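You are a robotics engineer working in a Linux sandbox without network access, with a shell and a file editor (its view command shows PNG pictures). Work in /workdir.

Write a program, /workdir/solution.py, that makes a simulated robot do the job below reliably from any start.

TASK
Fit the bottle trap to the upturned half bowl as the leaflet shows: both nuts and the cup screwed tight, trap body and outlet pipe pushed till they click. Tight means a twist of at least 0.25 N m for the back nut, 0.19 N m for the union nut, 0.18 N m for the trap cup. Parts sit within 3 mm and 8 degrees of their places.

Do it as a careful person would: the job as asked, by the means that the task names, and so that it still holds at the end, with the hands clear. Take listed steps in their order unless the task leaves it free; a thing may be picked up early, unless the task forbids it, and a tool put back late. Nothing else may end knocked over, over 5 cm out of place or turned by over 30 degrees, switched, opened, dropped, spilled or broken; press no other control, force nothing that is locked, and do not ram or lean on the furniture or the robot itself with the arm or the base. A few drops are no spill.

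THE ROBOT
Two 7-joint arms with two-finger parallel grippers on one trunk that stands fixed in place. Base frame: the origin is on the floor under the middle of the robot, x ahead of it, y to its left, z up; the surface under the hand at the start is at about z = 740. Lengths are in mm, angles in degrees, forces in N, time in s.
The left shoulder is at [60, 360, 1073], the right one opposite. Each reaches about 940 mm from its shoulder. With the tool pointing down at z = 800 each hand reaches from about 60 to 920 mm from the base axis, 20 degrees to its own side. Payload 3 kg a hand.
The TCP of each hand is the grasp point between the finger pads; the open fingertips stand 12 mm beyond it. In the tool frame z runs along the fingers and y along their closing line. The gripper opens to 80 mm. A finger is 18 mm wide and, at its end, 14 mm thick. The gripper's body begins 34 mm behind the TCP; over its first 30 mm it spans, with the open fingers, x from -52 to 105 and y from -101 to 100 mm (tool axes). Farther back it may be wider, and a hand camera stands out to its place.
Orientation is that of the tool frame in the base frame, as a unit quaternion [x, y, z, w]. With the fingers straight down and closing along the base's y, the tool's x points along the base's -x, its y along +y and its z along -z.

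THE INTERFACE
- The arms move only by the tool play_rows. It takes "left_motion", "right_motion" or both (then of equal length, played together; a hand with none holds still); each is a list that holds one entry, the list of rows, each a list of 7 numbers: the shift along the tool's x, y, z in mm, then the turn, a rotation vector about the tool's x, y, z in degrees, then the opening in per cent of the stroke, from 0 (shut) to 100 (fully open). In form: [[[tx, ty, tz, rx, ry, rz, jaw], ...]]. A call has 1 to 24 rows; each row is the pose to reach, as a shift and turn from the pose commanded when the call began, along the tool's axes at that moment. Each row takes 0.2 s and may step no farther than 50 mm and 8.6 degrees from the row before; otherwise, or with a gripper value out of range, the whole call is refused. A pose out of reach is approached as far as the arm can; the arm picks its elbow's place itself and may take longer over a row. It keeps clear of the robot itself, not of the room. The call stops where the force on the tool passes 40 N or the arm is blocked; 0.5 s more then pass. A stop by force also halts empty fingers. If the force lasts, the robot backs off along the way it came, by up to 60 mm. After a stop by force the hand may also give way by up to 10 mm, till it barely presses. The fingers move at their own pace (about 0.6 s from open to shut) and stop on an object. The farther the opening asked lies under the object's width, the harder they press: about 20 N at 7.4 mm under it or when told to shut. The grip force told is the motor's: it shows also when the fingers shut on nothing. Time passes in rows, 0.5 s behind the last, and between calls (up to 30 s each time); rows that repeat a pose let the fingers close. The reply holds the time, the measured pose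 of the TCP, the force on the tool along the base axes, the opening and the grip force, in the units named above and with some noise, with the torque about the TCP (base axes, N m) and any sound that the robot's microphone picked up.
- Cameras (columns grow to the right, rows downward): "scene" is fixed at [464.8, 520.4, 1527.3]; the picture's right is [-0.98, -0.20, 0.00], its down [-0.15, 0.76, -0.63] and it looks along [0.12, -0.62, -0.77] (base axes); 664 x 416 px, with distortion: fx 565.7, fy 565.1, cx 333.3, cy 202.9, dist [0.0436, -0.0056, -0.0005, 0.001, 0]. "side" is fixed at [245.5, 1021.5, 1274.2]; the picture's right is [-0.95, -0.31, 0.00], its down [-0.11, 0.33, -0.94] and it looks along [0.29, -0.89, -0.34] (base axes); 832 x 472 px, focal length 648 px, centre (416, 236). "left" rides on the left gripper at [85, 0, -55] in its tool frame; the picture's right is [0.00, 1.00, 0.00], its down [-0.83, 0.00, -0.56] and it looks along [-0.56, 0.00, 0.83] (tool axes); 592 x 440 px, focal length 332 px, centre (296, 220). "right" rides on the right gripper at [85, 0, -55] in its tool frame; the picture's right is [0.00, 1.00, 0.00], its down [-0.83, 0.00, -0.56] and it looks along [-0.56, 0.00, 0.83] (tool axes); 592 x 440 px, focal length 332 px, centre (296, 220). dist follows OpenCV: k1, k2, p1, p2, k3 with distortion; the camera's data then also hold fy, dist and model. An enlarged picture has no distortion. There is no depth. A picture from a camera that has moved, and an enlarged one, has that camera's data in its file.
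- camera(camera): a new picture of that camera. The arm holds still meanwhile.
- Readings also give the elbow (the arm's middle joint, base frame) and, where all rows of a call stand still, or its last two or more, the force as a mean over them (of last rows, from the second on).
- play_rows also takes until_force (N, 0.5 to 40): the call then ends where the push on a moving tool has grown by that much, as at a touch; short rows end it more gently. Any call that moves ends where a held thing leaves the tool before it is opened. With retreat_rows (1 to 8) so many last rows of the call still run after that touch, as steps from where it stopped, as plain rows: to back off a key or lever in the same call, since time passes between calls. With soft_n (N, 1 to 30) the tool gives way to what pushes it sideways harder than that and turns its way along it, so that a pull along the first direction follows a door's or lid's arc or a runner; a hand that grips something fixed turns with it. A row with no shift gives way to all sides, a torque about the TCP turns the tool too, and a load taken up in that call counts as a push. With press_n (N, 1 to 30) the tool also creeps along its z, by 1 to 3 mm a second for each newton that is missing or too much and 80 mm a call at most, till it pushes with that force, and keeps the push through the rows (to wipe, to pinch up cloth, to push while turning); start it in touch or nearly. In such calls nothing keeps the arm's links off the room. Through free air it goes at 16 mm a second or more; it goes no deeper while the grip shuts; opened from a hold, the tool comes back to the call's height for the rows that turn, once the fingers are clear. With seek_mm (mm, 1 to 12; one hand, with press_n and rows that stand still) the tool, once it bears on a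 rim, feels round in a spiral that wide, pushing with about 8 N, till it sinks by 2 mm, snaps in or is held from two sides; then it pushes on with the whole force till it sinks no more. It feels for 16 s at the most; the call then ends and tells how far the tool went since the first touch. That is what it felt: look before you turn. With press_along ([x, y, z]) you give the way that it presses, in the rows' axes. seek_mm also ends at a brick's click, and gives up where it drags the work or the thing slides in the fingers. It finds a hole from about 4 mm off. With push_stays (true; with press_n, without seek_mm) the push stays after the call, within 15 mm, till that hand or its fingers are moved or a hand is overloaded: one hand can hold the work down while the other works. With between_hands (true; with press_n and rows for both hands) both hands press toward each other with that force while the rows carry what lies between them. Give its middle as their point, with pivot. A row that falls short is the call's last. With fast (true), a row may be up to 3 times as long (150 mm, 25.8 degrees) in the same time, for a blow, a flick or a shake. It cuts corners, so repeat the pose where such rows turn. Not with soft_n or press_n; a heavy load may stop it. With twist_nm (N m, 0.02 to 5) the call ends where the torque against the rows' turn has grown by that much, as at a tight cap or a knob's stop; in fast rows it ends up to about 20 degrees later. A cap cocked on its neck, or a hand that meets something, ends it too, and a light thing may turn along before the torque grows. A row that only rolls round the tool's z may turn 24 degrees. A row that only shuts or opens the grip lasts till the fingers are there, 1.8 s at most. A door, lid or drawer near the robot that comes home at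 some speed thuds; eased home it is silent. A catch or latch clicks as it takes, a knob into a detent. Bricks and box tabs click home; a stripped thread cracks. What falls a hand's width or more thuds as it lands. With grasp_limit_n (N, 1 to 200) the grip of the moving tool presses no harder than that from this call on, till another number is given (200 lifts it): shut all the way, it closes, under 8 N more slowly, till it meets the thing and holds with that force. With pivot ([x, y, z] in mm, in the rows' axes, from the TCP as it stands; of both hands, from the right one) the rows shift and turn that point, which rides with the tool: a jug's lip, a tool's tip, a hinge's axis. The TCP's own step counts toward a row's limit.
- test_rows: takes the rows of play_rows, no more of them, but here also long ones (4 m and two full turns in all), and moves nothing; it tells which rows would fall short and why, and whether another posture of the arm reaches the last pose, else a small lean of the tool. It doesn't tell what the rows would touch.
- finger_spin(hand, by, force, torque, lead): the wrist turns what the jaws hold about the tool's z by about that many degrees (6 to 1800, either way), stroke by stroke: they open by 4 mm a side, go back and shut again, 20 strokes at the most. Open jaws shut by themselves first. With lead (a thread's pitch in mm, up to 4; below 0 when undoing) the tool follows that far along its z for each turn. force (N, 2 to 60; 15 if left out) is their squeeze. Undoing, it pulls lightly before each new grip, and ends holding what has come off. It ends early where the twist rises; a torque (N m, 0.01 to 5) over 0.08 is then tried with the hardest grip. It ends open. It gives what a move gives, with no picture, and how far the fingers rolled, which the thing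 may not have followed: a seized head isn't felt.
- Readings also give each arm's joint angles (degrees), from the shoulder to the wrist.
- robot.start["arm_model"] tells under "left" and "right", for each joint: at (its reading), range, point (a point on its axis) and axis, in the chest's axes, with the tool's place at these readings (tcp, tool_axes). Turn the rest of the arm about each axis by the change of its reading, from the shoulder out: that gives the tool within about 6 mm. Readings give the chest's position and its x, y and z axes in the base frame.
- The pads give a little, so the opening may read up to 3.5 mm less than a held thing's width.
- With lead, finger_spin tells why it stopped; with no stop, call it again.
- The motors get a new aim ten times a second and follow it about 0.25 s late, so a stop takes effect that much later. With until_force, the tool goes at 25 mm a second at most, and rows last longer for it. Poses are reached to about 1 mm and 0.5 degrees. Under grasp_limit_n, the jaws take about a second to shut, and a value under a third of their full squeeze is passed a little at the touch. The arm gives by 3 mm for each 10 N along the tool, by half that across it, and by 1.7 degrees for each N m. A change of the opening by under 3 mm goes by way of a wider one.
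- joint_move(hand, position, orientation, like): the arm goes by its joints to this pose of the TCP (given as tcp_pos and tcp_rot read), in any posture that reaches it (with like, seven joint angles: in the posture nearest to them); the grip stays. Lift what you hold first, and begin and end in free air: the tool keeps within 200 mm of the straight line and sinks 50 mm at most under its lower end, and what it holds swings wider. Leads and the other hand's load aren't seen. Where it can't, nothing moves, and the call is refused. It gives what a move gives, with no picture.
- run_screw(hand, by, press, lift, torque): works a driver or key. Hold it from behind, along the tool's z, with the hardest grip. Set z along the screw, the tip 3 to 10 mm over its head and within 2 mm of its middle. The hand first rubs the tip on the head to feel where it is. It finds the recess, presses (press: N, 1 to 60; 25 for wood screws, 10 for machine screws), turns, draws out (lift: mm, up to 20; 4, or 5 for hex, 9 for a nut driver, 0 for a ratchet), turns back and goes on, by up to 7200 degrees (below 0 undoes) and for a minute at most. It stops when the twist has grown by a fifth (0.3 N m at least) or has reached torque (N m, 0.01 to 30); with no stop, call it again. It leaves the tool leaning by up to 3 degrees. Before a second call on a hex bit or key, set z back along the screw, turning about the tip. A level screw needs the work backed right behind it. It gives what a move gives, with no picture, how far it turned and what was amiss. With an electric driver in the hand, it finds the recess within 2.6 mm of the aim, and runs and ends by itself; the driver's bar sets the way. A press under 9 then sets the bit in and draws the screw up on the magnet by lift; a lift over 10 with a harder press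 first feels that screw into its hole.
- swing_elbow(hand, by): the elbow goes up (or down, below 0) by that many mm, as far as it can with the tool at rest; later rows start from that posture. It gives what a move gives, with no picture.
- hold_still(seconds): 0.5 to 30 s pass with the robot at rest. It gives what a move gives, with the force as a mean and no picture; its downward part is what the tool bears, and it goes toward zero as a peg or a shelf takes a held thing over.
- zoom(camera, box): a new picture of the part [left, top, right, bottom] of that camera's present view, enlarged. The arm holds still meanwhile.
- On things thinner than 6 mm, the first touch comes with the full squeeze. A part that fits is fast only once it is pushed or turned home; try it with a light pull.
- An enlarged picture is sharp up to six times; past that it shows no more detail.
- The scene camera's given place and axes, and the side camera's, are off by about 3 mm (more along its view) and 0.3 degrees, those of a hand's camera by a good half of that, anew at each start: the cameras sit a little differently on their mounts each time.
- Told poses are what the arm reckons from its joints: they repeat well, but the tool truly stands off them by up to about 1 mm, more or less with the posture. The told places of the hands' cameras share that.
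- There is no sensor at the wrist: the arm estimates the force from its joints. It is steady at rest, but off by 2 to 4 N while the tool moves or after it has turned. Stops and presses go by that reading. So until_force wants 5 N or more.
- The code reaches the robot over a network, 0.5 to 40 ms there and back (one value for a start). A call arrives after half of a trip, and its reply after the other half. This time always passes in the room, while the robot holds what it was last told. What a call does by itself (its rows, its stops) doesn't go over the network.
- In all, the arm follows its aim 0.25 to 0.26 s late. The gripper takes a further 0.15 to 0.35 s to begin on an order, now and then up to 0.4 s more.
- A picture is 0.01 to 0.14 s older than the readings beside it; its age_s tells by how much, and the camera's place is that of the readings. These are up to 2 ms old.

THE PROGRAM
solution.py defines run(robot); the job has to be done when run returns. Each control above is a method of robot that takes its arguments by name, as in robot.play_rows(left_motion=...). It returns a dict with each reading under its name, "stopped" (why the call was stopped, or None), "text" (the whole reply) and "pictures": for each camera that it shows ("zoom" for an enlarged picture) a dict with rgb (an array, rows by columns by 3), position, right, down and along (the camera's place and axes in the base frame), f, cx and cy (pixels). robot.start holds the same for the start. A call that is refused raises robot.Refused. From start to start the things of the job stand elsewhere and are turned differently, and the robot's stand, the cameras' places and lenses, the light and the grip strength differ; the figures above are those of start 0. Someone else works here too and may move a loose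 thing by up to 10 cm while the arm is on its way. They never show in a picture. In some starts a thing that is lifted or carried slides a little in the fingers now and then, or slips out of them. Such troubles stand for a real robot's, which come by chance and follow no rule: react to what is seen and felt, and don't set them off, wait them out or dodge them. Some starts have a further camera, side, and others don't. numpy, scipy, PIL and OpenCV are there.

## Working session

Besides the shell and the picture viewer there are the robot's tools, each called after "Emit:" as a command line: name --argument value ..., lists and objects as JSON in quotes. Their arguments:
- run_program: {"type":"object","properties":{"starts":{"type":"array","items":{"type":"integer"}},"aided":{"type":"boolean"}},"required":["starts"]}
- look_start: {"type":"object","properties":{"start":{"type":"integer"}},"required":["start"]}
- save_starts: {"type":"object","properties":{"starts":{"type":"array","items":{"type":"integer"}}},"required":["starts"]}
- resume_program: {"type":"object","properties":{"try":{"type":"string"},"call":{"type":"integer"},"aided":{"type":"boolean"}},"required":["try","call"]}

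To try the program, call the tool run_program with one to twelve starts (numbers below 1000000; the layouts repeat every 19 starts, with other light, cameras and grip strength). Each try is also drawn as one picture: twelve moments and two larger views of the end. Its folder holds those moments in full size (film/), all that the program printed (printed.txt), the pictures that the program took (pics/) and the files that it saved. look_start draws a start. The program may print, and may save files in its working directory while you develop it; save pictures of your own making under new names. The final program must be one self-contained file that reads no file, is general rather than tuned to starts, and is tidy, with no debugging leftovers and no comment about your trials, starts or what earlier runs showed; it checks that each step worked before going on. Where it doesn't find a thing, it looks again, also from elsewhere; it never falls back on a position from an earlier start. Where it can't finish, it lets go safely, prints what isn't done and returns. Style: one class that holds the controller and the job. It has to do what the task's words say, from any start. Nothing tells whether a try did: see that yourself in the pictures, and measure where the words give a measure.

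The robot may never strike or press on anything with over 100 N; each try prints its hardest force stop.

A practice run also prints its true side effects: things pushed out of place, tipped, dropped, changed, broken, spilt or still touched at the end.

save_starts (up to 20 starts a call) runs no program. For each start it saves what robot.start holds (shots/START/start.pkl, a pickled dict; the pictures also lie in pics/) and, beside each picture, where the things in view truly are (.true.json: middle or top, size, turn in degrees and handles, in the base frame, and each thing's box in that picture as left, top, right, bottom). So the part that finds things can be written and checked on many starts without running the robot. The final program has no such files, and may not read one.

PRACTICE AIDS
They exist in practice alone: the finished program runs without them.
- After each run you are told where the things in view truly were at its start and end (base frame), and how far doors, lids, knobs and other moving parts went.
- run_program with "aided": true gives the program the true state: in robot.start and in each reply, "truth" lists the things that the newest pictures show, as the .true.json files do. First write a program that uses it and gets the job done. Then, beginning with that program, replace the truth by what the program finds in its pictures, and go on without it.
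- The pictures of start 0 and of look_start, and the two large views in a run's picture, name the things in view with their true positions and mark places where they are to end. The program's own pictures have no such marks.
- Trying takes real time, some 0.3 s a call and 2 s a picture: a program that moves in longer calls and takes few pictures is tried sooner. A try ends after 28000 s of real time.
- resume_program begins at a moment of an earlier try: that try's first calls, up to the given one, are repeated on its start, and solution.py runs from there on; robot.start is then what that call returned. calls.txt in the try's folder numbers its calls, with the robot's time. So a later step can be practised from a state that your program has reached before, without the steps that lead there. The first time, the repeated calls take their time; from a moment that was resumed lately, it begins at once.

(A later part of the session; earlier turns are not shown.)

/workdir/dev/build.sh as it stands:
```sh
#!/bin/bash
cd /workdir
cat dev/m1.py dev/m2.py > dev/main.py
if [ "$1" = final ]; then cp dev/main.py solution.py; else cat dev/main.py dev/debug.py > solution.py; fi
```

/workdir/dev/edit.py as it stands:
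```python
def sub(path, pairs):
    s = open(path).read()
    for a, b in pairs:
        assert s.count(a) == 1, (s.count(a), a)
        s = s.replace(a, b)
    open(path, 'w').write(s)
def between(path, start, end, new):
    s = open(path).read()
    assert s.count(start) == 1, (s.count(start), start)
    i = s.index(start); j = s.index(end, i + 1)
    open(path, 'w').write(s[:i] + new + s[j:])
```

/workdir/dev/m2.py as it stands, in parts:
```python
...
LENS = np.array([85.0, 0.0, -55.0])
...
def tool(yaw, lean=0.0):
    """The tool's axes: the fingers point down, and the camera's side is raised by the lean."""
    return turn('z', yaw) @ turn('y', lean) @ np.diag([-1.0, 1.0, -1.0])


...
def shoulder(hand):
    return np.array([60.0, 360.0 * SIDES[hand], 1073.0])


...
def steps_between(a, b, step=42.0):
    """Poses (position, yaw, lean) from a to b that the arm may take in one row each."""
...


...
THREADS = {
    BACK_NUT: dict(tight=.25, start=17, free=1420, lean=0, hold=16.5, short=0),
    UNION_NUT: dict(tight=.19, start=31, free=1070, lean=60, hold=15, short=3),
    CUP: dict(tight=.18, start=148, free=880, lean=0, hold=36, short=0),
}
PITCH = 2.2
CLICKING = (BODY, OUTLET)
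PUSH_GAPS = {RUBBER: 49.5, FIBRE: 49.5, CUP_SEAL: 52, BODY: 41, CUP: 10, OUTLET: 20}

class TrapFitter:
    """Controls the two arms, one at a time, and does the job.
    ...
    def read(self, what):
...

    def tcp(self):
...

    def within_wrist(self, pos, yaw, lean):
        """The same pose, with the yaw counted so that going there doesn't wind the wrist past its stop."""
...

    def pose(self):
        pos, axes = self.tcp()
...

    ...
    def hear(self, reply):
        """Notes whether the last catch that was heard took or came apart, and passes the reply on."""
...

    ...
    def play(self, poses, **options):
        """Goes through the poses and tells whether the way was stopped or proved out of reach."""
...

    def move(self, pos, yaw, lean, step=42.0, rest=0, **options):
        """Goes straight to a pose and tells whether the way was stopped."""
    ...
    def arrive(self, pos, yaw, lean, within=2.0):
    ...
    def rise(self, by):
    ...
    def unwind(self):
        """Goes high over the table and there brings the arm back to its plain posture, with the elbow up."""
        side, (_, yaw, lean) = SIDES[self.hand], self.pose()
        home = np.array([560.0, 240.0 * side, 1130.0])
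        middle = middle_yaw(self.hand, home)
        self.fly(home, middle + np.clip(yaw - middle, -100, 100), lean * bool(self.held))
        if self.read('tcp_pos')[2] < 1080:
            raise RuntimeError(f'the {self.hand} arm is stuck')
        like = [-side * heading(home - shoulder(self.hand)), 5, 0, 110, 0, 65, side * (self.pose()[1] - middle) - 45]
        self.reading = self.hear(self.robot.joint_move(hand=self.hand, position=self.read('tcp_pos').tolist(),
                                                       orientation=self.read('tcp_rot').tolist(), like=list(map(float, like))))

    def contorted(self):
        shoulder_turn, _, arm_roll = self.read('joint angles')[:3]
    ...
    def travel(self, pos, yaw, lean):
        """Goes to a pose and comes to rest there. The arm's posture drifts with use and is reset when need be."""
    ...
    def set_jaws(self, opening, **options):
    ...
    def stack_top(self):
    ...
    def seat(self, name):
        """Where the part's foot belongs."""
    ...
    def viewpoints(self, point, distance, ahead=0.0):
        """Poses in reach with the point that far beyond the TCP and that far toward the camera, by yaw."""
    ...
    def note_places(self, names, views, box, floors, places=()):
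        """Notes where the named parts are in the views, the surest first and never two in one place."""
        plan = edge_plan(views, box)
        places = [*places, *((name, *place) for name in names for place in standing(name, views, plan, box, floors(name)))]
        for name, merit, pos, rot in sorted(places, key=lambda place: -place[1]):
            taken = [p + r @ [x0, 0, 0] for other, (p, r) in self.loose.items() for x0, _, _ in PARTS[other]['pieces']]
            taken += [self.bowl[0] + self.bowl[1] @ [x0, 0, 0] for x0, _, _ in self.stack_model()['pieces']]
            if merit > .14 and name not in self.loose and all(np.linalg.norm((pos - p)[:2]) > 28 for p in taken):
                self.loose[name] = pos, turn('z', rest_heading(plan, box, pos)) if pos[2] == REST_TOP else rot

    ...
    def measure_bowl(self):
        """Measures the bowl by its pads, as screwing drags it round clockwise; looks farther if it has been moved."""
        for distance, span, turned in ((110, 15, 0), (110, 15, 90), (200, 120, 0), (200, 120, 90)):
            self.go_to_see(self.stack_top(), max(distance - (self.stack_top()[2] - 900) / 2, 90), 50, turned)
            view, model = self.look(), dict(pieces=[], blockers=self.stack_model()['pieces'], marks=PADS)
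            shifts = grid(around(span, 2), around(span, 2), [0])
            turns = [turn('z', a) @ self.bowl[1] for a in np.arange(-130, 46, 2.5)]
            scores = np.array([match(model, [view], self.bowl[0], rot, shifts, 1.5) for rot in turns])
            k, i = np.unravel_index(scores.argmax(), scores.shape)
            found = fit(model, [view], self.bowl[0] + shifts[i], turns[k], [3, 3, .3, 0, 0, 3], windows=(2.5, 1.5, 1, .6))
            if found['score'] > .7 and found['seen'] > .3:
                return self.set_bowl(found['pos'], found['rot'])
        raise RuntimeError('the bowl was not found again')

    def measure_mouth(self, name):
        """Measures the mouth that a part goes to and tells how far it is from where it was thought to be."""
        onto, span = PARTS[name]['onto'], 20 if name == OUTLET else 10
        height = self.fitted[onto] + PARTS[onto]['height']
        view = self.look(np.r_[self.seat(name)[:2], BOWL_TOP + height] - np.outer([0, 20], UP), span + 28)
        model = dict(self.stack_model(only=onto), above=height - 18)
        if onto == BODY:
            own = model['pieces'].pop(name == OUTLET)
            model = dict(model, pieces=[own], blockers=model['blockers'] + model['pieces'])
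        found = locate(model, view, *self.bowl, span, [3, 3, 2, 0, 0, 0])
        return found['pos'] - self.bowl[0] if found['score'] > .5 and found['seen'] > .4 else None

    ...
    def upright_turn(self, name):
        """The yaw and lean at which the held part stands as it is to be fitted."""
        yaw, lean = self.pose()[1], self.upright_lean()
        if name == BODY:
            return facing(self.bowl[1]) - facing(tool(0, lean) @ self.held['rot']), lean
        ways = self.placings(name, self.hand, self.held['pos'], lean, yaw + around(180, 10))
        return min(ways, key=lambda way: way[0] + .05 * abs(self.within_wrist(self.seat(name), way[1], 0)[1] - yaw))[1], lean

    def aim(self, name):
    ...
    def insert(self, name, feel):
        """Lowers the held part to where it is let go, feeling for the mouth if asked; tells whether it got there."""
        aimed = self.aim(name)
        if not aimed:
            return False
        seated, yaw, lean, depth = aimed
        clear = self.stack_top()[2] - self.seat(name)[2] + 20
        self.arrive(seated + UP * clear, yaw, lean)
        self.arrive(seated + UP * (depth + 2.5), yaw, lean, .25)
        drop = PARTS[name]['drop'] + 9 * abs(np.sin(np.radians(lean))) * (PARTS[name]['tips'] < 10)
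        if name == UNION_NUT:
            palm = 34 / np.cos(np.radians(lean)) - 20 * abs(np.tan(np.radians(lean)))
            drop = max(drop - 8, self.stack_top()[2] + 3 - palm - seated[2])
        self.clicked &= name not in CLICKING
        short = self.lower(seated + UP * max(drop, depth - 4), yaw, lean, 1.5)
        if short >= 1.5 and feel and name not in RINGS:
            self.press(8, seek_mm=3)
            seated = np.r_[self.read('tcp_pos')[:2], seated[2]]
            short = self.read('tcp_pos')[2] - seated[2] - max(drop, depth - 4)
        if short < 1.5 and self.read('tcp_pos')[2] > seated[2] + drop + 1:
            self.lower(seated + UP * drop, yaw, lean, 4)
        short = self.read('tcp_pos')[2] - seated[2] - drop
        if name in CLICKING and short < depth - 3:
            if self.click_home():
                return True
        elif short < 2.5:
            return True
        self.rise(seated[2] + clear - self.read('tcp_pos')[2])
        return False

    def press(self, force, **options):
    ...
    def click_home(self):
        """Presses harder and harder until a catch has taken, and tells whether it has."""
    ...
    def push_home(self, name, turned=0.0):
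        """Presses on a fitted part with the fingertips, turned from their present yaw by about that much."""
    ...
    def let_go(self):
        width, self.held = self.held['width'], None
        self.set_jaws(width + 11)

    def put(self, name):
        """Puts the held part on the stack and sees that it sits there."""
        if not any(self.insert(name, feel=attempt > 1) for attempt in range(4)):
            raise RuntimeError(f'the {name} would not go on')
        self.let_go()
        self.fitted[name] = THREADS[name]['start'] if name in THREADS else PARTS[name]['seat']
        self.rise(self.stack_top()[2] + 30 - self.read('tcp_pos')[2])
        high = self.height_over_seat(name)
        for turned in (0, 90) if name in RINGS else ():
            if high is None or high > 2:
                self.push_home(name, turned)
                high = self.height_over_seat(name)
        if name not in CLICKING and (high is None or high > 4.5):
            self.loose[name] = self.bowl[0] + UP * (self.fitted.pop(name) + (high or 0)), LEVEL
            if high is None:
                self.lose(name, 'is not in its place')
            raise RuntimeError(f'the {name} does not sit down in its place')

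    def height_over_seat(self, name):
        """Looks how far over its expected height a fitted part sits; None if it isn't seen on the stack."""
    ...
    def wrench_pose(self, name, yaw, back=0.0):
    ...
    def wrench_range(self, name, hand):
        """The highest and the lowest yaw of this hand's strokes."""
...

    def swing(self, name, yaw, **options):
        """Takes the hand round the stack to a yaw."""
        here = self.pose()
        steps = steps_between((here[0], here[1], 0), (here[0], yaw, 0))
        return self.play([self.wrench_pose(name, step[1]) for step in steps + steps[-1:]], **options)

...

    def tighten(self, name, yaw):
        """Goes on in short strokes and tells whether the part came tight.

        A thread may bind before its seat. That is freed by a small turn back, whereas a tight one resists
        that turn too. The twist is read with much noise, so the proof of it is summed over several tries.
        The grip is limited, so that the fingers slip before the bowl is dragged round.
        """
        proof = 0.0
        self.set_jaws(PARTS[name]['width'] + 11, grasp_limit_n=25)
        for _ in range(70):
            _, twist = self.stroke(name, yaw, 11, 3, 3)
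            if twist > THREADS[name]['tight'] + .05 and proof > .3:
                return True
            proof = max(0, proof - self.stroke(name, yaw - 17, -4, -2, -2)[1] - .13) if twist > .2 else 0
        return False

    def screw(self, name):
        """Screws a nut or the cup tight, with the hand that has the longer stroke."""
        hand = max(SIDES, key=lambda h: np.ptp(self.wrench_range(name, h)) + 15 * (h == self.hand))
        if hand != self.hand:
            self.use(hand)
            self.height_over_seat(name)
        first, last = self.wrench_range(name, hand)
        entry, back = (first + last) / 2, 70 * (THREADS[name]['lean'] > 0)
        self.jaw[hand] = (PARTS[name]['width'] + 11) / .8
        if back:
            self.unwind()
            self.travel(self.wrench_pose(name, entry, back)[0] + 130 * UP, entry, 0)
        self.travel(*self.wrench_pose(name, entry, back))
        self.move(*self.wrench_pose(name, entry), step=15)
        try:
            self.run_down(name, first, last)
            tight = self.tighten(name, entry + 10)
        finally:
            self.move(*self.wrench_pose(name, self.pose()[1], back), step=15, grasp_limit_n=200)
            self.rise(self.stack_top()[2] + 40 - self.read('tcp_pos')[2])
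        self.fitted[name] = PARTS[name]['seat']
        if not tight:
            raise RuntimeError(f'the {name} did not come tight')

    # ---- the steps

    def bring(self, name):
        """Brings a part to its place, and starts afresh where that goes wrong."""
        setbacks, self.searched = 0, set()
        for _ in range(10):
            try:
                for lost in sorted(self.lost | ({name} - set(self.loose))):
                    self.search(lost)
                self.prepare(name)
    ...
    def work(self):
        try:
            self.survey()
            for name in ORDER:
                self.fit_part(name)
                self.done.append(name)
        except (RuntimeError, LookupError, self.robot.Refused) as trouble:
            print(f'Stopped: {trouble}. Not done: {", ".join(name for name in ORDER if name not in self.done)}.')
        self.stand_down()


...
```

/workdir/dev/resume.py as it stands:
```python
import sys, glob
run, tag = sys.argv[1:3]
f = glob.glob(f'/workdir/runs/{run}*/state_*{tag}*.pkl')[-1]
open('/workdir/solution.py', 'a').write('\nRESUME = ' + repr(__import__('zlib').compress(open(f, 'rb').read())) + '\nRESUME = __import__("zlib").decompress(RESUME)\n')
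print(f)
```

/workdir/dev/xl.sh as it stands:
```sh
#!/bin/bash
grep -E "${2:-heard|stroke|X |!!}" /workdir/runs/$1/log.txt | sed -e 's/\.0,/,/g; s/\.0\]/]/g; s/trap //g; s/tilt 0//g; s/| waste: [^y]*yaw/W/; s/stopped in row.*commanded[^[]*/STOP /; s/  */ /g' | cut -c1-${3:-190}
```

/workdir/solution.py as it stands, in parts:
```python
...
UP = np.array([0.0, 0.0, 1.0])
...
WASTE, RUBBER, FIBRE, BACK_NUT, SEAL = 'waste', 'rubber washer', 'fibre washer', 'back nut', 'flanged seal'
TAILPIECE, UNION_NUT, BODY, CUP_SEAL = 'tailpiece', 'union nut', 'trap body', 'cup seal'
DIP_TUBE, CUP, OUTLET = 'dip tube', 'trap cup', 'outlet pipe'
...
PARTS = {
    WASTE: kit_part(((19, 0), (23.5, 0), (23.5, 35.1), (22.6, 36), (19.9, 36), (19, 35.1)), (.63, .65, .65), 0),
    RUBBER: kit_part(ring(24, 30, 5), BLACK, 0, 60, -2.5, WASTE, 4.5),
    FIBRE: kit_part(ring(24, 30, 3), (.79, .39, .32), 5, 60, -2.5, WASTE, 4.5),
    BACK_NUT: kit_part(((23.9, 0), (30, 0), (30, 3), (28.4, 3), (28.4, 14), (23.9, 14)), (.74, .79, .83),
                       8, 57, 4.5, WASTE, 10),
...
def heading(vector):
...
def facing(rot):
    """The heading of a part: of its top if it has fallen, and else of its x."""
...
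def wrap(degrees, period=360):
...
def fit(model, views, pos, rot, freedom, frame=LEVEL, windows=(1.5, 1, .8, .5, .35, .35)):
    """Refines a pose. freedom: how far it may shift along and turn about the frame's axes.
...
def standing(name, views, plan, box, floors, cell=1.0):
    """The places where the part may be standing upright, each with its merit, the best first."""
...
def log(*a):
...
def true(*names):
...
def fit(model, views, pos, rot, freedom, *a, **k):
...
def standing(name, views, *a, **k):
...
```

```bash
cd /workdir; nproc; free -m | head -2; cp dev/m2.py dev/m2_045.bak
python - <<'EOF'
import sys; sys.path.insert(0,'dev')
from edit import sub, between
p='dev/m2.py'
between(p, "    def swing(self, name, yaw, **options):", "    def tighten(self", '''    def swing(self, name, yaw, sink=0.0, **options):
        """Takes the hand round the stack to a yaw."""
        here = self.pose()
        steps = steps_between((here[0], here[1], 0), (here[0], yaw, 0))
        return self.play([self.wrench_pose(name, step[1], -sink) for step in steps + steps[-1:]], **options)

    def take_hold(self, name, yaw):
        self.swing(name, yaw)
        self.arrive(*self.wrench_pose(name, yaw), .8)
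        self.set_jaws(0)
        if abs(self.read('width') + 1 - PARTS[name]['width']) > 5:
            self.set_jaws(80)
            raise RuntimeError(f'the fingers did not get hold of the {name}')

    def stroke(self, name, start, *turns, **options):
        """Takes hold at a yaw and makes these turns, clockwise; gives their sum and the mean twist after them."""
        self.take_hold(name, start)
        twists = []
        if 'press_n' in options:
            options['press_along'] = [float(x) for x in -self.tcp()[1][2]]
        for yaw in start - np.cumsum(turns):
            self.swing(name, yaw, **options)
            twists.append(self.read('wrist_torque')[2])
        turned = start - self.pose()[1]
        self.set_jaws(PARTS[name]['width'] + 11)
        return turned, np.mean(twists) - self.read('wrist_torque')[2]

    def run_down(self, name, first, last):
        """Runs a nut or the cup down the free part of its thread, in long strokes.

        The cup is started with a light hand, as a firm one would work the body off its catch.
        """
        thread, total = THREADS[name], 0.0
        for _ in range(40):
            light = name == CUP and total < 600
            if name == CUP:
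                self.set_jaws(PARTS[name]['width'] + 11, grasp_limit_n=LIGHT_GRIP if light else 200)
            options = dict(sink=2) if light else dict(press_n=8, twist_nm=.7)
            turned, _ = self.stroke(name, first, min(thread['free'] - total, first - last), **options)
            total += turned
            self.fitted[name] = max(thread['start'] - PITCH * total / 360, PARTS[name]['seat'])
            if total > thread['free'] - 10 or turned < 15:
                return

''')
sub(p, [("self.stroke(name, yaw, 11, 3, 3)", "self.stroke(name, yaw, 11, 3, 3, press_n=11)"),
 ("self.stroke(name, yaw - 17, -4, -2, -2)[1] - .13) if twist > .2 else 0", "self.stroke(name, yaw - 17, -4, -2, -2, press_n=11)[1] - .13) if twist > .2 else 0"),
 ("PITCH = 2.2\n", "PITCH = 2.2\nLIGHT_GRIP = 7\n"),
 ("onto, span = PARTS[name]['onto'], 20 if name == OUTLET else 10", "onto, span = PARTS[name]['onto'], 28 if name == OUTLET else 10"),
 ("""        self.clicked &= name not in CLICKING
""", """        self.clicked &= name not in CLICKING
        if name == CUP:
            self.set_jaws(0, grasp_limit_n=LIGHT_GRIP)
"""),
 ("""        self.rise(seated[2] + clear - self.read('tcp_pos')[2])
        return False
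""", """        self.set_jaws(0, grasp_limit_n=200)
        self.rise(seated[2] + clear - self.read('tcp_pos')[2])
        return False
"""),
 ("        self.set_jaws(width + 11)\n", "        self.set_jaws(width + 11)\n        self.set_jaws(width + 11, grasp_limit_n=200)\n"),
 ("    # ---- the steps\n", '''    def measure_swivel(self):
        """How far the body is turned from its place, counter-clockwise; None if its socket isn't seen."""
        def merit(pose):
            lens = pose[0] + tool(*pose[1:]) @ LENS
            return min(np.linalg.norm((lens - self.bowl[0])[:2]), 105) - .05 * abs(pose[1] - yaw) - .3 * abs(pose[2])

        for ahead in (10, 30):
            yaw = self.pose()[1]
            self.travel(*max(self.viewpoints(np.r_[self.seat(OUTLET)[:2], self.stack_top()[2]], 50, ahead), key=merit))
            shift = self.measure_mouth(OUTLET)
            if shift is not None:
                return wrap(heading(self.seat(OUTLET) + shift - self.bowl[0]) - facing(self.bowl[1]))
        return None

    def straighten(self, swivel):
        """Eases the body off its catch by the cup, turns it back and pushes it home again."""
        yaw = np.mean(self.wrench_range(CUP, self.hand))
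        pos = self.wrench_pose(CUP, yaw)[0]
        self.jaw[self.hand] = (PARTS[CUP]['width'] + 11) / .8
        self.travel(pos, yaw, 0)
        self.take_hold(CUP, yaw)
        self.move(pos + 6 * UP, yaw, 0, rest=1)
        if not self.clicked:
            yaw -= swivel
            self.arrive(pos + 6 * UP, yaw, 0, .6)
        self.lower(pos, yaw, 0, 2)
        self.click_home()
        self.set_jaws(PARTS[CUP]['width'] + 11)
        self.rise(self.stack_top()[2] + 40 - self.read('tcp_pos')[2])

    # ---- the steps
'''),
])
EOF
cat > dev/x_latch.py <<'EOF'


# ---- experiment
STROKE_PICS = 1
_T0 = time.time()
def _t(s, tag):
    s.hear(s.robot.camera(camera=s.hand)); log('   X', tag, s.clicked, s.read('tcp_pos'), s.read('force'), true(CUP, BODY, WASTE), round(time.time() - _T0))
_send = TrapFitter.send
def send(s, rows, **o):
    if s.reading['time'] > 1175 + 335 or _N[1] > 260: raise ValueError('enough')
    return _send(s, rows, **o)
TrapFitter.send = send
_rd = TrapFitter.run_down
def run_down(s, name, first, last):
    s.set_jaws(68, grasp_limit_n=LIGHT_GRIP)
    s.stroke(name, first, 160, sink=2); s.stroke(name, last, -150, sink=.5)
    _rd(s, name, first, last)
TrapFitter.run_down = run_down
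_lower = TrapFitter.lower
def lower(s, *a):
    if not s.held and CUP in s.fitted: _t(s, 'before lower')
    return _lower(s, *a)
TrapFitter.lower = lower
_fp = TrapFitter.fit_part
def fit_part(s, name):
    s.bring(name); s.screw(name); s.measure_bowl(); s.height_over_seat(name)
    sw = s.measure_swivel(); log('X swivel', sw, true(BODY, WASTE))
    s.straighten(sw - 5); _t(s, 'straightened')
    if not s.clicked: s.push_home(CUP); _t(s, 'pushed')
    s.click_home = lambda: None
    s.straighten(5); _t(s, 'straightened, no press')
    del s.click_home
    if not s.clicked: s.push_home(CUP); _t(s, 'pushed')
    raise ValueError('end')
TrapFitter.fit_part = fit_part
EOF
dev/build.sh; python dev/resume.py 044_start51 dip; cat dev/x_latch.py >> solution.py; python -c "import solution" ; python -m pyflakes solution.py 2>/dev/null | head
```

```text
2
               total        used        free      shared  buff/cache   available
Mem:            3984         329        3717          13         123        3655
/workdir/runs/044_start51/state_654_dip_tube.pkl
```

Emit:
resume_program --try "044_start51" --call 654 --aided true

```text
start 51: the program ran to its end; ended at 1457 s after 194 calls; force stops 0; side effects: none; picture: runs/049_start51/film.png
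truly, at the start (base frame, mm): upturned half bowl middle [638.0, 49.0, 793.0], turned -93.0 degrees; rubber washer middle [525.0, 224.0, 751.0], turned -83.0 degrees; fibre washer middle [614.0, 235.0, 750.0], turned -83.0 degrees; flanged seal middle [441.0, 155.0, 748.0], turned -177.0 degrees; flanged tailpiece middle [770.0, -130.0, 771.0], turned 154.0 degrees; dip tube middle [451.0, 68.0, 774.0], turned -53.0 degrees; cup seal middle [704.0, 246.0, 751.0], turned -83.0 degrees; back nut middle [429.0, 249.0, 747.0], turned -25.0 degrees; union nut middle [430.0, -206.0, 751.0], turned -58.0 degrees; trap body middle [675.0, -122.0, 777.0], turned 71.0 degrees; trap cup middle [460.0, -120.0, 764.0], turned 3.0 degrees; outlet pipe middle [533.0, -183.0, 777.0], turned -3.0 degrees; blue filter cartridge middle [595.0, 362.0, 782.0], turned -90.0 degrees; white filter cartridge middle [685.0, 362.0, 782.0], turned -90.0 degrees; washer rest middle [614.0, 235.0, 744.0], turned -83.0 degrees; outlet elbow middle [570.0, 442.0, 763.0], turned -90.0 degrees
truly, at the end (base frame, mm): upturned half bowl middle [631.0, 54.0, 793.0], turned -146.0 degrees; rubber washer middle [632.0, 54.0, 812.0], turned -137.0 degrees; fibre washer middle [631.0, 54.0, 816.0], turned -137.0 degrees; flanged seal middle [631.0, 54.0, 845.0], turned 141.0 degrees; flanged tailpiece middle [631.0, 54.0, 879.0], turned 118.0 degrees; dip tube middle [631.0, 54.0, 949.0], turned -52.0 degrees; cup seal middle [632.0, 53.0, 950.0], turned -53.0 degrees; back nut middle [631.0, 54.0, 825.0], turned -91.0 degrees; union nut middle [631.0, 54.0, 844.0], turned 173.0 degrees; trap body middle [612.0, 40.0, 924.0], turned -146.0 degrees; trap cup middle [631.0, 54.0, 975.0], turned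 174.0 degrees; outlet pipe middle [533.0, -183.0, 777.0], turned -3.0 degrees; washer rest middle [616.0, 235.0, 744.0], turned -83.0 degrees; trap leaflet middle [916.0, 35.0, 873.0], turned -90.0 degrees; spray arm middle [460.0, -505.0, 750.0], turned -90.0 degrees; blue filter cartridge middle [595.0, 362.0, 782.0], turned -90.0 degrees
Traceback (most recent call last):
  File "solution.py", line 1689, in run
    s.work()
    ~~~~~~^^
  File "solution.py", line 1558, in work
    self.fit_part(name)
    ~~~~~~~~~~~~~^^^^^^
  File "solution.py", line 1688, in <lambda>
    f = s.fit_part; done = list(s.fitted); s.fit_part = lambda n: None if n in done else f(n)
                                                                                         ~^^^
  File "solution.py", line 1730, in fit_part
    raise ValueError('end')
ValueError: end

done 17 time 1457.5
```

```bash
cd /workdir; dev/xl.sh 049_start51 'heard|stroke|X |!!|Error|grasp_limit|until_force|over seat|mouth' 200 | head -80; grep -h -E "DONE (rubber|outlet)" runs/044_start5[147]/log.txt
```

```text
[9 1188.1] call {'until_force': 7} [459.7, -119.1, 780.1] F [-0.7, -1.2, 1.1] T -0.05 w 68.6 g 0.1 q7 23.4 
[14 1196.7] fit3 measure_mouth [632.07 52.79 810.9 ] axis [-0. 0.] yaw -146.5 score 0.71 seen 1.00
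[20 1202.8] call {'grasp_limit_n': 7} [630.6, 53.2, 1003.1] F [-0.6, -0.6, 0.5] T -0.03 w 55.4 g 8.1 q7 -1.2 
[21 1203.9] call {'until_force': 7} [631.8, 53.2, 998.2] F [1, 0.1, -2.5] T 0.07 w 55.4 g 8.8 q7 -1.7 
[23 1206.7] call {'grasp_limit_n': 200} [631.9, 53.2, 999.3] F [0.1, 0.2, -0.6] T 0.06 w 66.7 g 0.0 q7 -1.7 
[26 1210.1] over seat cup 0.93 bowl [632.31 52.78 810. ] cup: [632, 52] z[958, 1005] yaw 3.0 W -146.0 | body: [612, 39] z[887, 962] yaw -147.0 
[29 1213.6] call {'grasp_limit_n': 7} [632, 52.7, 994.3] F [1.3, 0.2, -2] T -0.14 w 68.6 g 0.1 q7 -42.9 
[34 1227.7] stroke (cup 6.77 160) -> (160.06 0.07) cup: [632, 52] z[957, 1004] yaw -157.0 W -146.0 | body: [612, 39] z[887, 962] yaw -147.0 
[43 1242.7] stroke (cup -153.23 -150) -> (-149.91 0.02) cup: [632, 53] z[958, 1005] yaw -7.0 W -146.0 | body: [612, 40] z[887, 962] yaw -147.0 
[44 1242.7] call {'grasp_limit_n': 7} [632.7, 52.9, 995.6] F [0.2, 0.7, 1.2] T -0.11 w 68.3 g 0.0 q7 24.2 
[50 1255.2] stroke (cup 6.77 160.00) -> (160.42 -0.12) cup: [632, 53] z[957, 1004] yaw -168.0 W -146.0 | body: [612, 40] z[887, 962] yaw -147.0 
[51 1255.2] call {'grasp_limit_n': 7} [632.1, 52.7, 991.6] F [1.2, -1.6, -3.2] T 0.07 w 68.0 g 0.1 q7 -119.9 
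[56 1271.2] stroke (cup 6.77 160.00) -> (160.06 0.00) cup: [632, 53] z[956, 1003] yaw 31.0 W -146.0 | body: [612, 40] z[887, 962] yaw -147.0 
[57 1271.2] call {'grasp_limit_n': 7} [632.2, 52.7, 990.7] F [1.5, -0.9, -2.7] T 0.17 w 68.3 g 0.0 q7 -119.6 
[62 1287.1] stroke (cup 6.77 160.00) -> (160.06 0.00) cup: [632, 53] z[955, 1002] yaw -129.0 W -146.0 | body: [612, 40] z[887, 962] yaw -147.0 
[63 1287.1] call {'grasp_limit_n': 7} [632.4, 53, 990.2] F [2.1, -1.5, -2.6] T 0.11 w 67.7 g 0.0 q7 -119.8 
[69 1303.6] stroke (cup 6.77 160.00) -> (160.42 0.09) cup: [632, 53] z[954, 1001] yaw 71.0 W -146.0 | body: [612, 40] z[887, 962] yaw -147.0 
[70 1303.6] call {'grasp_limit_n': 200} [632.5, 53.2, 988.8] F [1.4, -0.5, -2.9] T 0.03 w 67.7 g 0.0 q7 -119.8 
[75 1319.1] stroke (cup 6.77 160.00) -> (159.70 0.07) cup: [632, 53] z[952, 999] yaw -89.0 W -146.0 | body: [612, 39] z[887, 962] yaw -147.0 
[76 1319.1] call {'grasp_limit_n': 200} [632.7, 52.9, 989.2] F [0.6, -2, -3.3] T 0.05 w 68.0 g 0.1 q7 -118.6 
[82 1333.4] stroke (cup 6.77 79.33) -> (79.37 0.02) cup: [632, 53] z[952, 999] yaw -168.0 W -147.0 | body: [612, 40] z[887, 962] yaw -147.0 
[83 1333.4] call {'grasp_limit_n': 25} [632.3, 53, 989] F [1.7, 0.6, -1.2] T -0.08 w 67.7 g 0.0 q7 -41.2 
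[91 1343.5] stroke (cup -63.23 11 3 3) -> (16.79 0.11) cup: [632, 53] z[952, 999] yaw 178.0 W -147.0 | body: [612, 40] z[887, 962] yaw -147.0 
[99 1352.5] stroke (cup -63.23 11 3 3) -> (17.12 0.43) cup: [632, 53] z[952, 999] yaw 172.0 W -147.0 | body: [612, 40] z[887, 962] yaw -147.0 
[107 1361] stroke (cup -80.23 -4 -2 -2) -> (-8.21 -0.28) cup: [632, 52] z[952, 999] yaw -179.0 W -146.0 | body: [612, 39] z[887, 962] yaw -147.0 
[115 1369.6] stroke (cup -63.23 11 3 3) -> (17.28 0.48) cup: [632, 52] z[952, 999] yaw 174.0 W -146.0 | body: [612, 39] z[887, 962] yaw -147.0 
[125 1380.4] stroke (cup -80.23 -4 -2 -2) -> (-8.05 -0.27) cup: [632, 52] z[952, 999] yaw -178.0 W -146.0 | body: [612, 39] z[887, 962] yaw -147.0 
[133 1389.4] stroke (cup -63.23 11 3 3) -> (16.63 0.63) cup: [632, 53] z[952, 999] yaw 173.0 W -146.0 | body: [612, 39] z[887, 962] yaw -147.0 
[141 1397.6] stroke (cup -80.23 -4 -2 -2) -> (-7.89 -0.28) cup: [632, 53] z[952, 999] yaw -179.0 W -146.0 | body: [612, 39] z[887, 962] yaw -147.0 
[150 1407.5] stroke (cup -63.23 11 3 3) -> (16.79 0.57) cup: [632, 53] z[952, 999] yaw 173.0 W -146.0 | body: [612, 40] z[887, 962] yaw -147.0 
[151 1407.5] call {'grasp_limit_n': 200} [631.6, 53.5, 982.3] F [1.6, 0.6, -1.2] T 0.1 w 68.3 g 0.0 q7 -48.6 
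[158 1417.1] over seat cup 0.95 bowl [632.35 52.92 810. ] cup: [632, 53] z[952, 999] yaw 173.0 W -146.0 | body: [612, 40] z[887, 962] yaw -147.0 
[160 1422] fit8 measure_mouth [630.94 53.71 811.13] axis [0. 0.] yaw -146.3 score 0.74 seen 1.00
[160 1422] X swivel -1.4345614175038008 body: [612, 40] z[887, 962] yaw -147.0 W -146.0 
[164 1427] call {} [632.4, 52.7, 993.6] F [0.1, -0.2, -3.1] T 0.1 w 56.1 g 37.9 q7 -41.3 ['heard: pop']
[166 1429.1] X before lower False [632.1 53.2 993.1] [-0.7 -1.8 -3.4] cup: [632, 53] z[957, 1004] yaw 179.0 | body: [613, 38] z[892, 967] yaw -141.0 W -146.0 2213
[167 1429.1] call {'until_force': 7} [631.6, 52.6, 988.8] F [-0.9, -0.2, 1.7] T 0.05 w 56.1 g 37.7 q7 -35.1 
[168 1430.4] call {'press_n': 10} [632.2, 53.1, 987.7] F [-2, 1.3, 10.7] T -0.03 w 56.1 g 38.0 q7 -35.2 ['heard: snap']
[171 1435.5] X straightened True [ 632.1 52.9 1032.4] [ 1.1 0.8 -1.3] cup: [632, 53] z[952, 999] yaw 179.0 | body: [613, 38] z[887, 962] yaw -141.0 W -146.0 2227
[175 1439.7] call {} [632.3, 52.9, 991.7] F [-1.3, 1.3, -0.6] T -0.14 w 55.8 g 37.9 q7 -41.4 ['heard: pop']
[179 1444] X before lower False [632.2 52.8 993.9] [ 0.9 0.4 -1.3] cup: [632, 53] z[958, 1005] yaw 174.0 | body: [612, 40] z[892, 968] yaw -146.0 W -146.0 2243
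[180 1444] call {'until_force': 7} [632.4, 52.8, 989] F [-0.6, 0.2, 2.9] T 0.23 w 55.8 g 37.7 q7 -46.0 
[183 1447.9] X straightened, no press False [ 632.3 53.2 1038.7] [ 1.2 -0.2 0.5] cup: [632, 54] z[953, 1000] yaw 174.0 | body: [612, 40] z[888, 963] yaw -146.0 W -146.0 2250
[188 1452.9] X before lower False [ 632.1 52.8 1015.6] [0.7 0.3 0.5] cup: [632, 54] z[953, 1000] yaw 174.0 | body: [612, 40] z[888, 963] yaw -146.0 W -146.0 2254
[189 1452.9] call {'until_force': 7} [632.6, 52.6, 1012] F [-0.3, 0.1, 3.9] T -0.03 w 9.9 g 0.0 q7 -48.1 
[190 1454.2] call {'press_n': 10} [632.5, 52.4, 1011.1] F [-1.9, 1.1, 10] T -0.05 w 10.2 g 0.0 q7 -48.0 ['heard: snap']
[192 1457.5] X pushed True [ 632.3 52.7 1025.2] [-0.6 -0.1 -0.8] cup: [631, 54] z[952, 999] yaw 174.0 | body: [612, 40] z[887, 962] yaw -146.0 W -146.0 2264
 raise ValueError('end')
ValueError: end
[93 174.4] DONE rubber washer cpu 82
[99 194.7] DONE rubber washer cpu 76
[901 1562.3] DONE outlet pipe cpu 112
[95 175.9] DONE rubber washer cpu 83
[1035 1739.2] DONE outlet pipe cpu 122
```

```bash
cd /workdir
python - <<'EOF'
import sys; sys.path.insert(0,'dev')
from edit import sub, between
p='dev/m2.py'
sub(p, [
 ('"""Goes on in short strokes and tells whether the part came tight.', '"""Goes on in short strokes and gives the twist at which the part is tight, or None if it never is.'),
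 ("""            if twist > THREADS[name]['tight'] + .05 and proof > .3:
                return True
            proof = max(0, proof - self.stroke(name, yaw - 17, -4, -2, -2, press_n=11)[1] - .13) if twist > .2 else 0
        return False
""", """            if twist > THREADS[name]['tight'] + .05 and proof > .3:
                return twist
            proof = max(0, proof - self.stroke(name, yaw - 17, -4, -2, -2, press_n=11)[1] - .13) if twist > .2 else 0
        return None
"""),
 ("tight = self.tighten(name, entry + 10)", "twist = self.tighten(name, entry + 10)"),
 ("""        if not tight:
            raise RuntimeError(f'the {name} did not come tight')
""", """        if twist is None:
            raise RuntimeError(f'the {name} did not come tight')
        print(f'The {name} is tight at {twist:.2f} N m.')
"""),
 ("""        like = [-side * heading(home - shoulder(self.hand)), 5, 0, 110, 0, 65, side * (self.pose()[1] - middle) - 45]
        self.reading = self.hear(self.robot.joint_move(hand=self.hand, position=self.read('tcp_pos').tolist(),
                                                       orientation=self.read('tcp_rot').tolist(), like=list(map(float, like))))
""", """        like = [-side * heading(home - shoulder(self.hand)), 5, 0, 110, 0, 65, side * (self.pose()[1] - middle) - 45]
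        reply = self.robot.joint_move(hand=self.hand, position=self.read('tcp_pos').tolist(),
                                      orientation=self.read('tcp_rot').tolist(), like=list(map(float, like)))
        self.reading = self.hear(reply)
"""),
 ("""    # ---- the steps
""", """    def align_body(self):
        \"\"\"Sees that screwing the cup has not turned the body from its place, and puts that right if it has.\"\"\"
        swivel = self.measure_swivel()
        for _ in range(3):
            if swivel is None or abs(swivel) < 3.5:
                break
            print(f'Straightening the {BODY} by {-swivel:.0f} degrees.')
            self.straighten(swivel)
            self.measure_bowl()
            self.height_over_seat(CUP)
            swivel = self.measure_swivel()
        if swivel is None or abs(swivel) > 7:
            print(f'Not done: the {BODY} could not be seen to face the right way.')

    # ---- the steps
"""),
 ("""            self.height_over_seat(name)
        if BODY in self.fitted and not self.clicked:""", """            self.height_over_seat(name)
        if name == CUP:
            self.align_body()
        if BODY in self.fitted and not self.clicked:"""),
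 ("""                self.done.append(name)
""", """                self.done.append(name)
                print(f'Fitted: the {name}{", with a click" * (name in CLICKING)}.')
"""),
])
EOF
dev/build.sh final; python -c "import solution"; python -m pyflakes solution.py 2>&1 | head -5; awk 'length>120{print FILENAME": "FNR" "length}' solution.py; grep -n -i -E "truth|pickle|open\(|debug|RESUME" solution.py; wc -l solution.py; sed -n '/def fit_part/,$p' solution.py; cp solution.py dev/final_A.py
```

```text
python3.13: No module named pyflakes
solution.py: 1014 123
solution.py: 1083 122
solution.py: 1257 125
1585 solution.py
    def fit_part(self, name):
        self.bring(name)
        if name in THREADS:
            self.screw(name)
            self.measure_bowl()
            self.height_over_seat(name)
        if name == CUP:
            self.align_body()
        if BODY in self.fitted and not self.clicked:
            self.push_home(next(top for top in (OUTLET, CUP, BODY) if top in self.fitted))
            if not self.clicked:
                raise RuntimeError('a catch has come apart and did not take again')

    def stand_down(self):
        """Leaves the hand empty and clear of the work."""
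        for step in (lambda: self.held and self.set_down(), self.park):
            try:
                step()
            except (RuntimeError, LookupError, self.robot.Refused) as trouble:
                print(f'While standing down: {trouble}.')

    def work(self):
        try:
            self.survey()
            for name in ORDER:
                self.fit_part(name)
                self.done.append(name)
                print(f'Fitted: the {name}{", with a click" * (name in CLICKING)}.')
        except (RuntimeError, LookupError, self.robot.Refused) as trouble:
            print(f'Stopped: {trouble}. Not done: {", ".join(name for name in ORDER if name not in self.done)}.')
        self.stand_down()


def run(robot):
    TrapFitter(robot).work()
```

```bash
cd /workdir
python - <<'EOF'
import sys; sys.path.insert(0,'dev')
from edit import sub
sub('dev/m2.py', [
 ("""        places = [*places, *((name, *place) for name in names for place in standing(name, views, plan, box, floors(name)))]
""", """        places = [*places, *((name, *place) for name in names
                             for place in standing(name, views, plan, box, floors(name)))]
"""),
 ("""            found = fit(model, [view], self.bowl[0] + shifts[i], turns[k], [3, 3, .3, 0, 0, 3], windows=(2.5, 1.5, 1, .6))
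""", """            found = fit(model, [view], self.bowl[0] + shifts[i], turns[k], [3, 3, .3, 0, 0, 3],
                        windows=(2.5, 1.5, 1, .6))
"""),
 ("""        return min(ways, key=lambda way: way[0] + .05 * abs(self.within_wrist(self.seat(name), way[1], 0)[1] - yaw))[1], lean
""", """        best = min(ways, key=lambda way: way[0] + .05 * abs(self.within_wrist(self.seat(name), way[1], 0)[1] - yaw))
        return best[1], lean
"""),
])
EOF
dev/build.sh final; awk 'length>120{print FILENAME": "FNR" "length}' solution.py
python - <<'EOF'
import ast, builtins, solution, re
src=open('solution.py').read(); t=ast.parse(src)
import symtable
def walk(s):
    for y in s.get_symbols():
        if y.is_global() and y.is_referenced() and not hasattr(solution,y.get_name()) and not hasattr(builtins,y.get_name()): print('undefined',y.get_name(),s.get_name())
    for c in s.get_children(): walk(c)
walk(symtable.symtable(src,'s','exec'))
attrs=set(re.findall(r'self\.(\w+)',src)); init=set(re.findall(r'self\.(\w+) =',src))
print([a for a in attrs if a not in init and not hasattr(solution.TrapFitter,a)])
defs=[n.name for n in ast.walk(t) if isinstance(n,ast.FunctionDef)]
print('unused',[d for d in defs if len(re.findall(r'\b'+d+r'\b',src))<2])
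EOF
cp solution.py dev/final_A.py; pkill -f refit 2>/dev/null; free -m | head -2
```

```text
undefined name top
undefined s top
[]
unused ['__init__']
               total        used        free      shared  buff/cache   available
Mem:            3984         392        3508          13         319        3592
```

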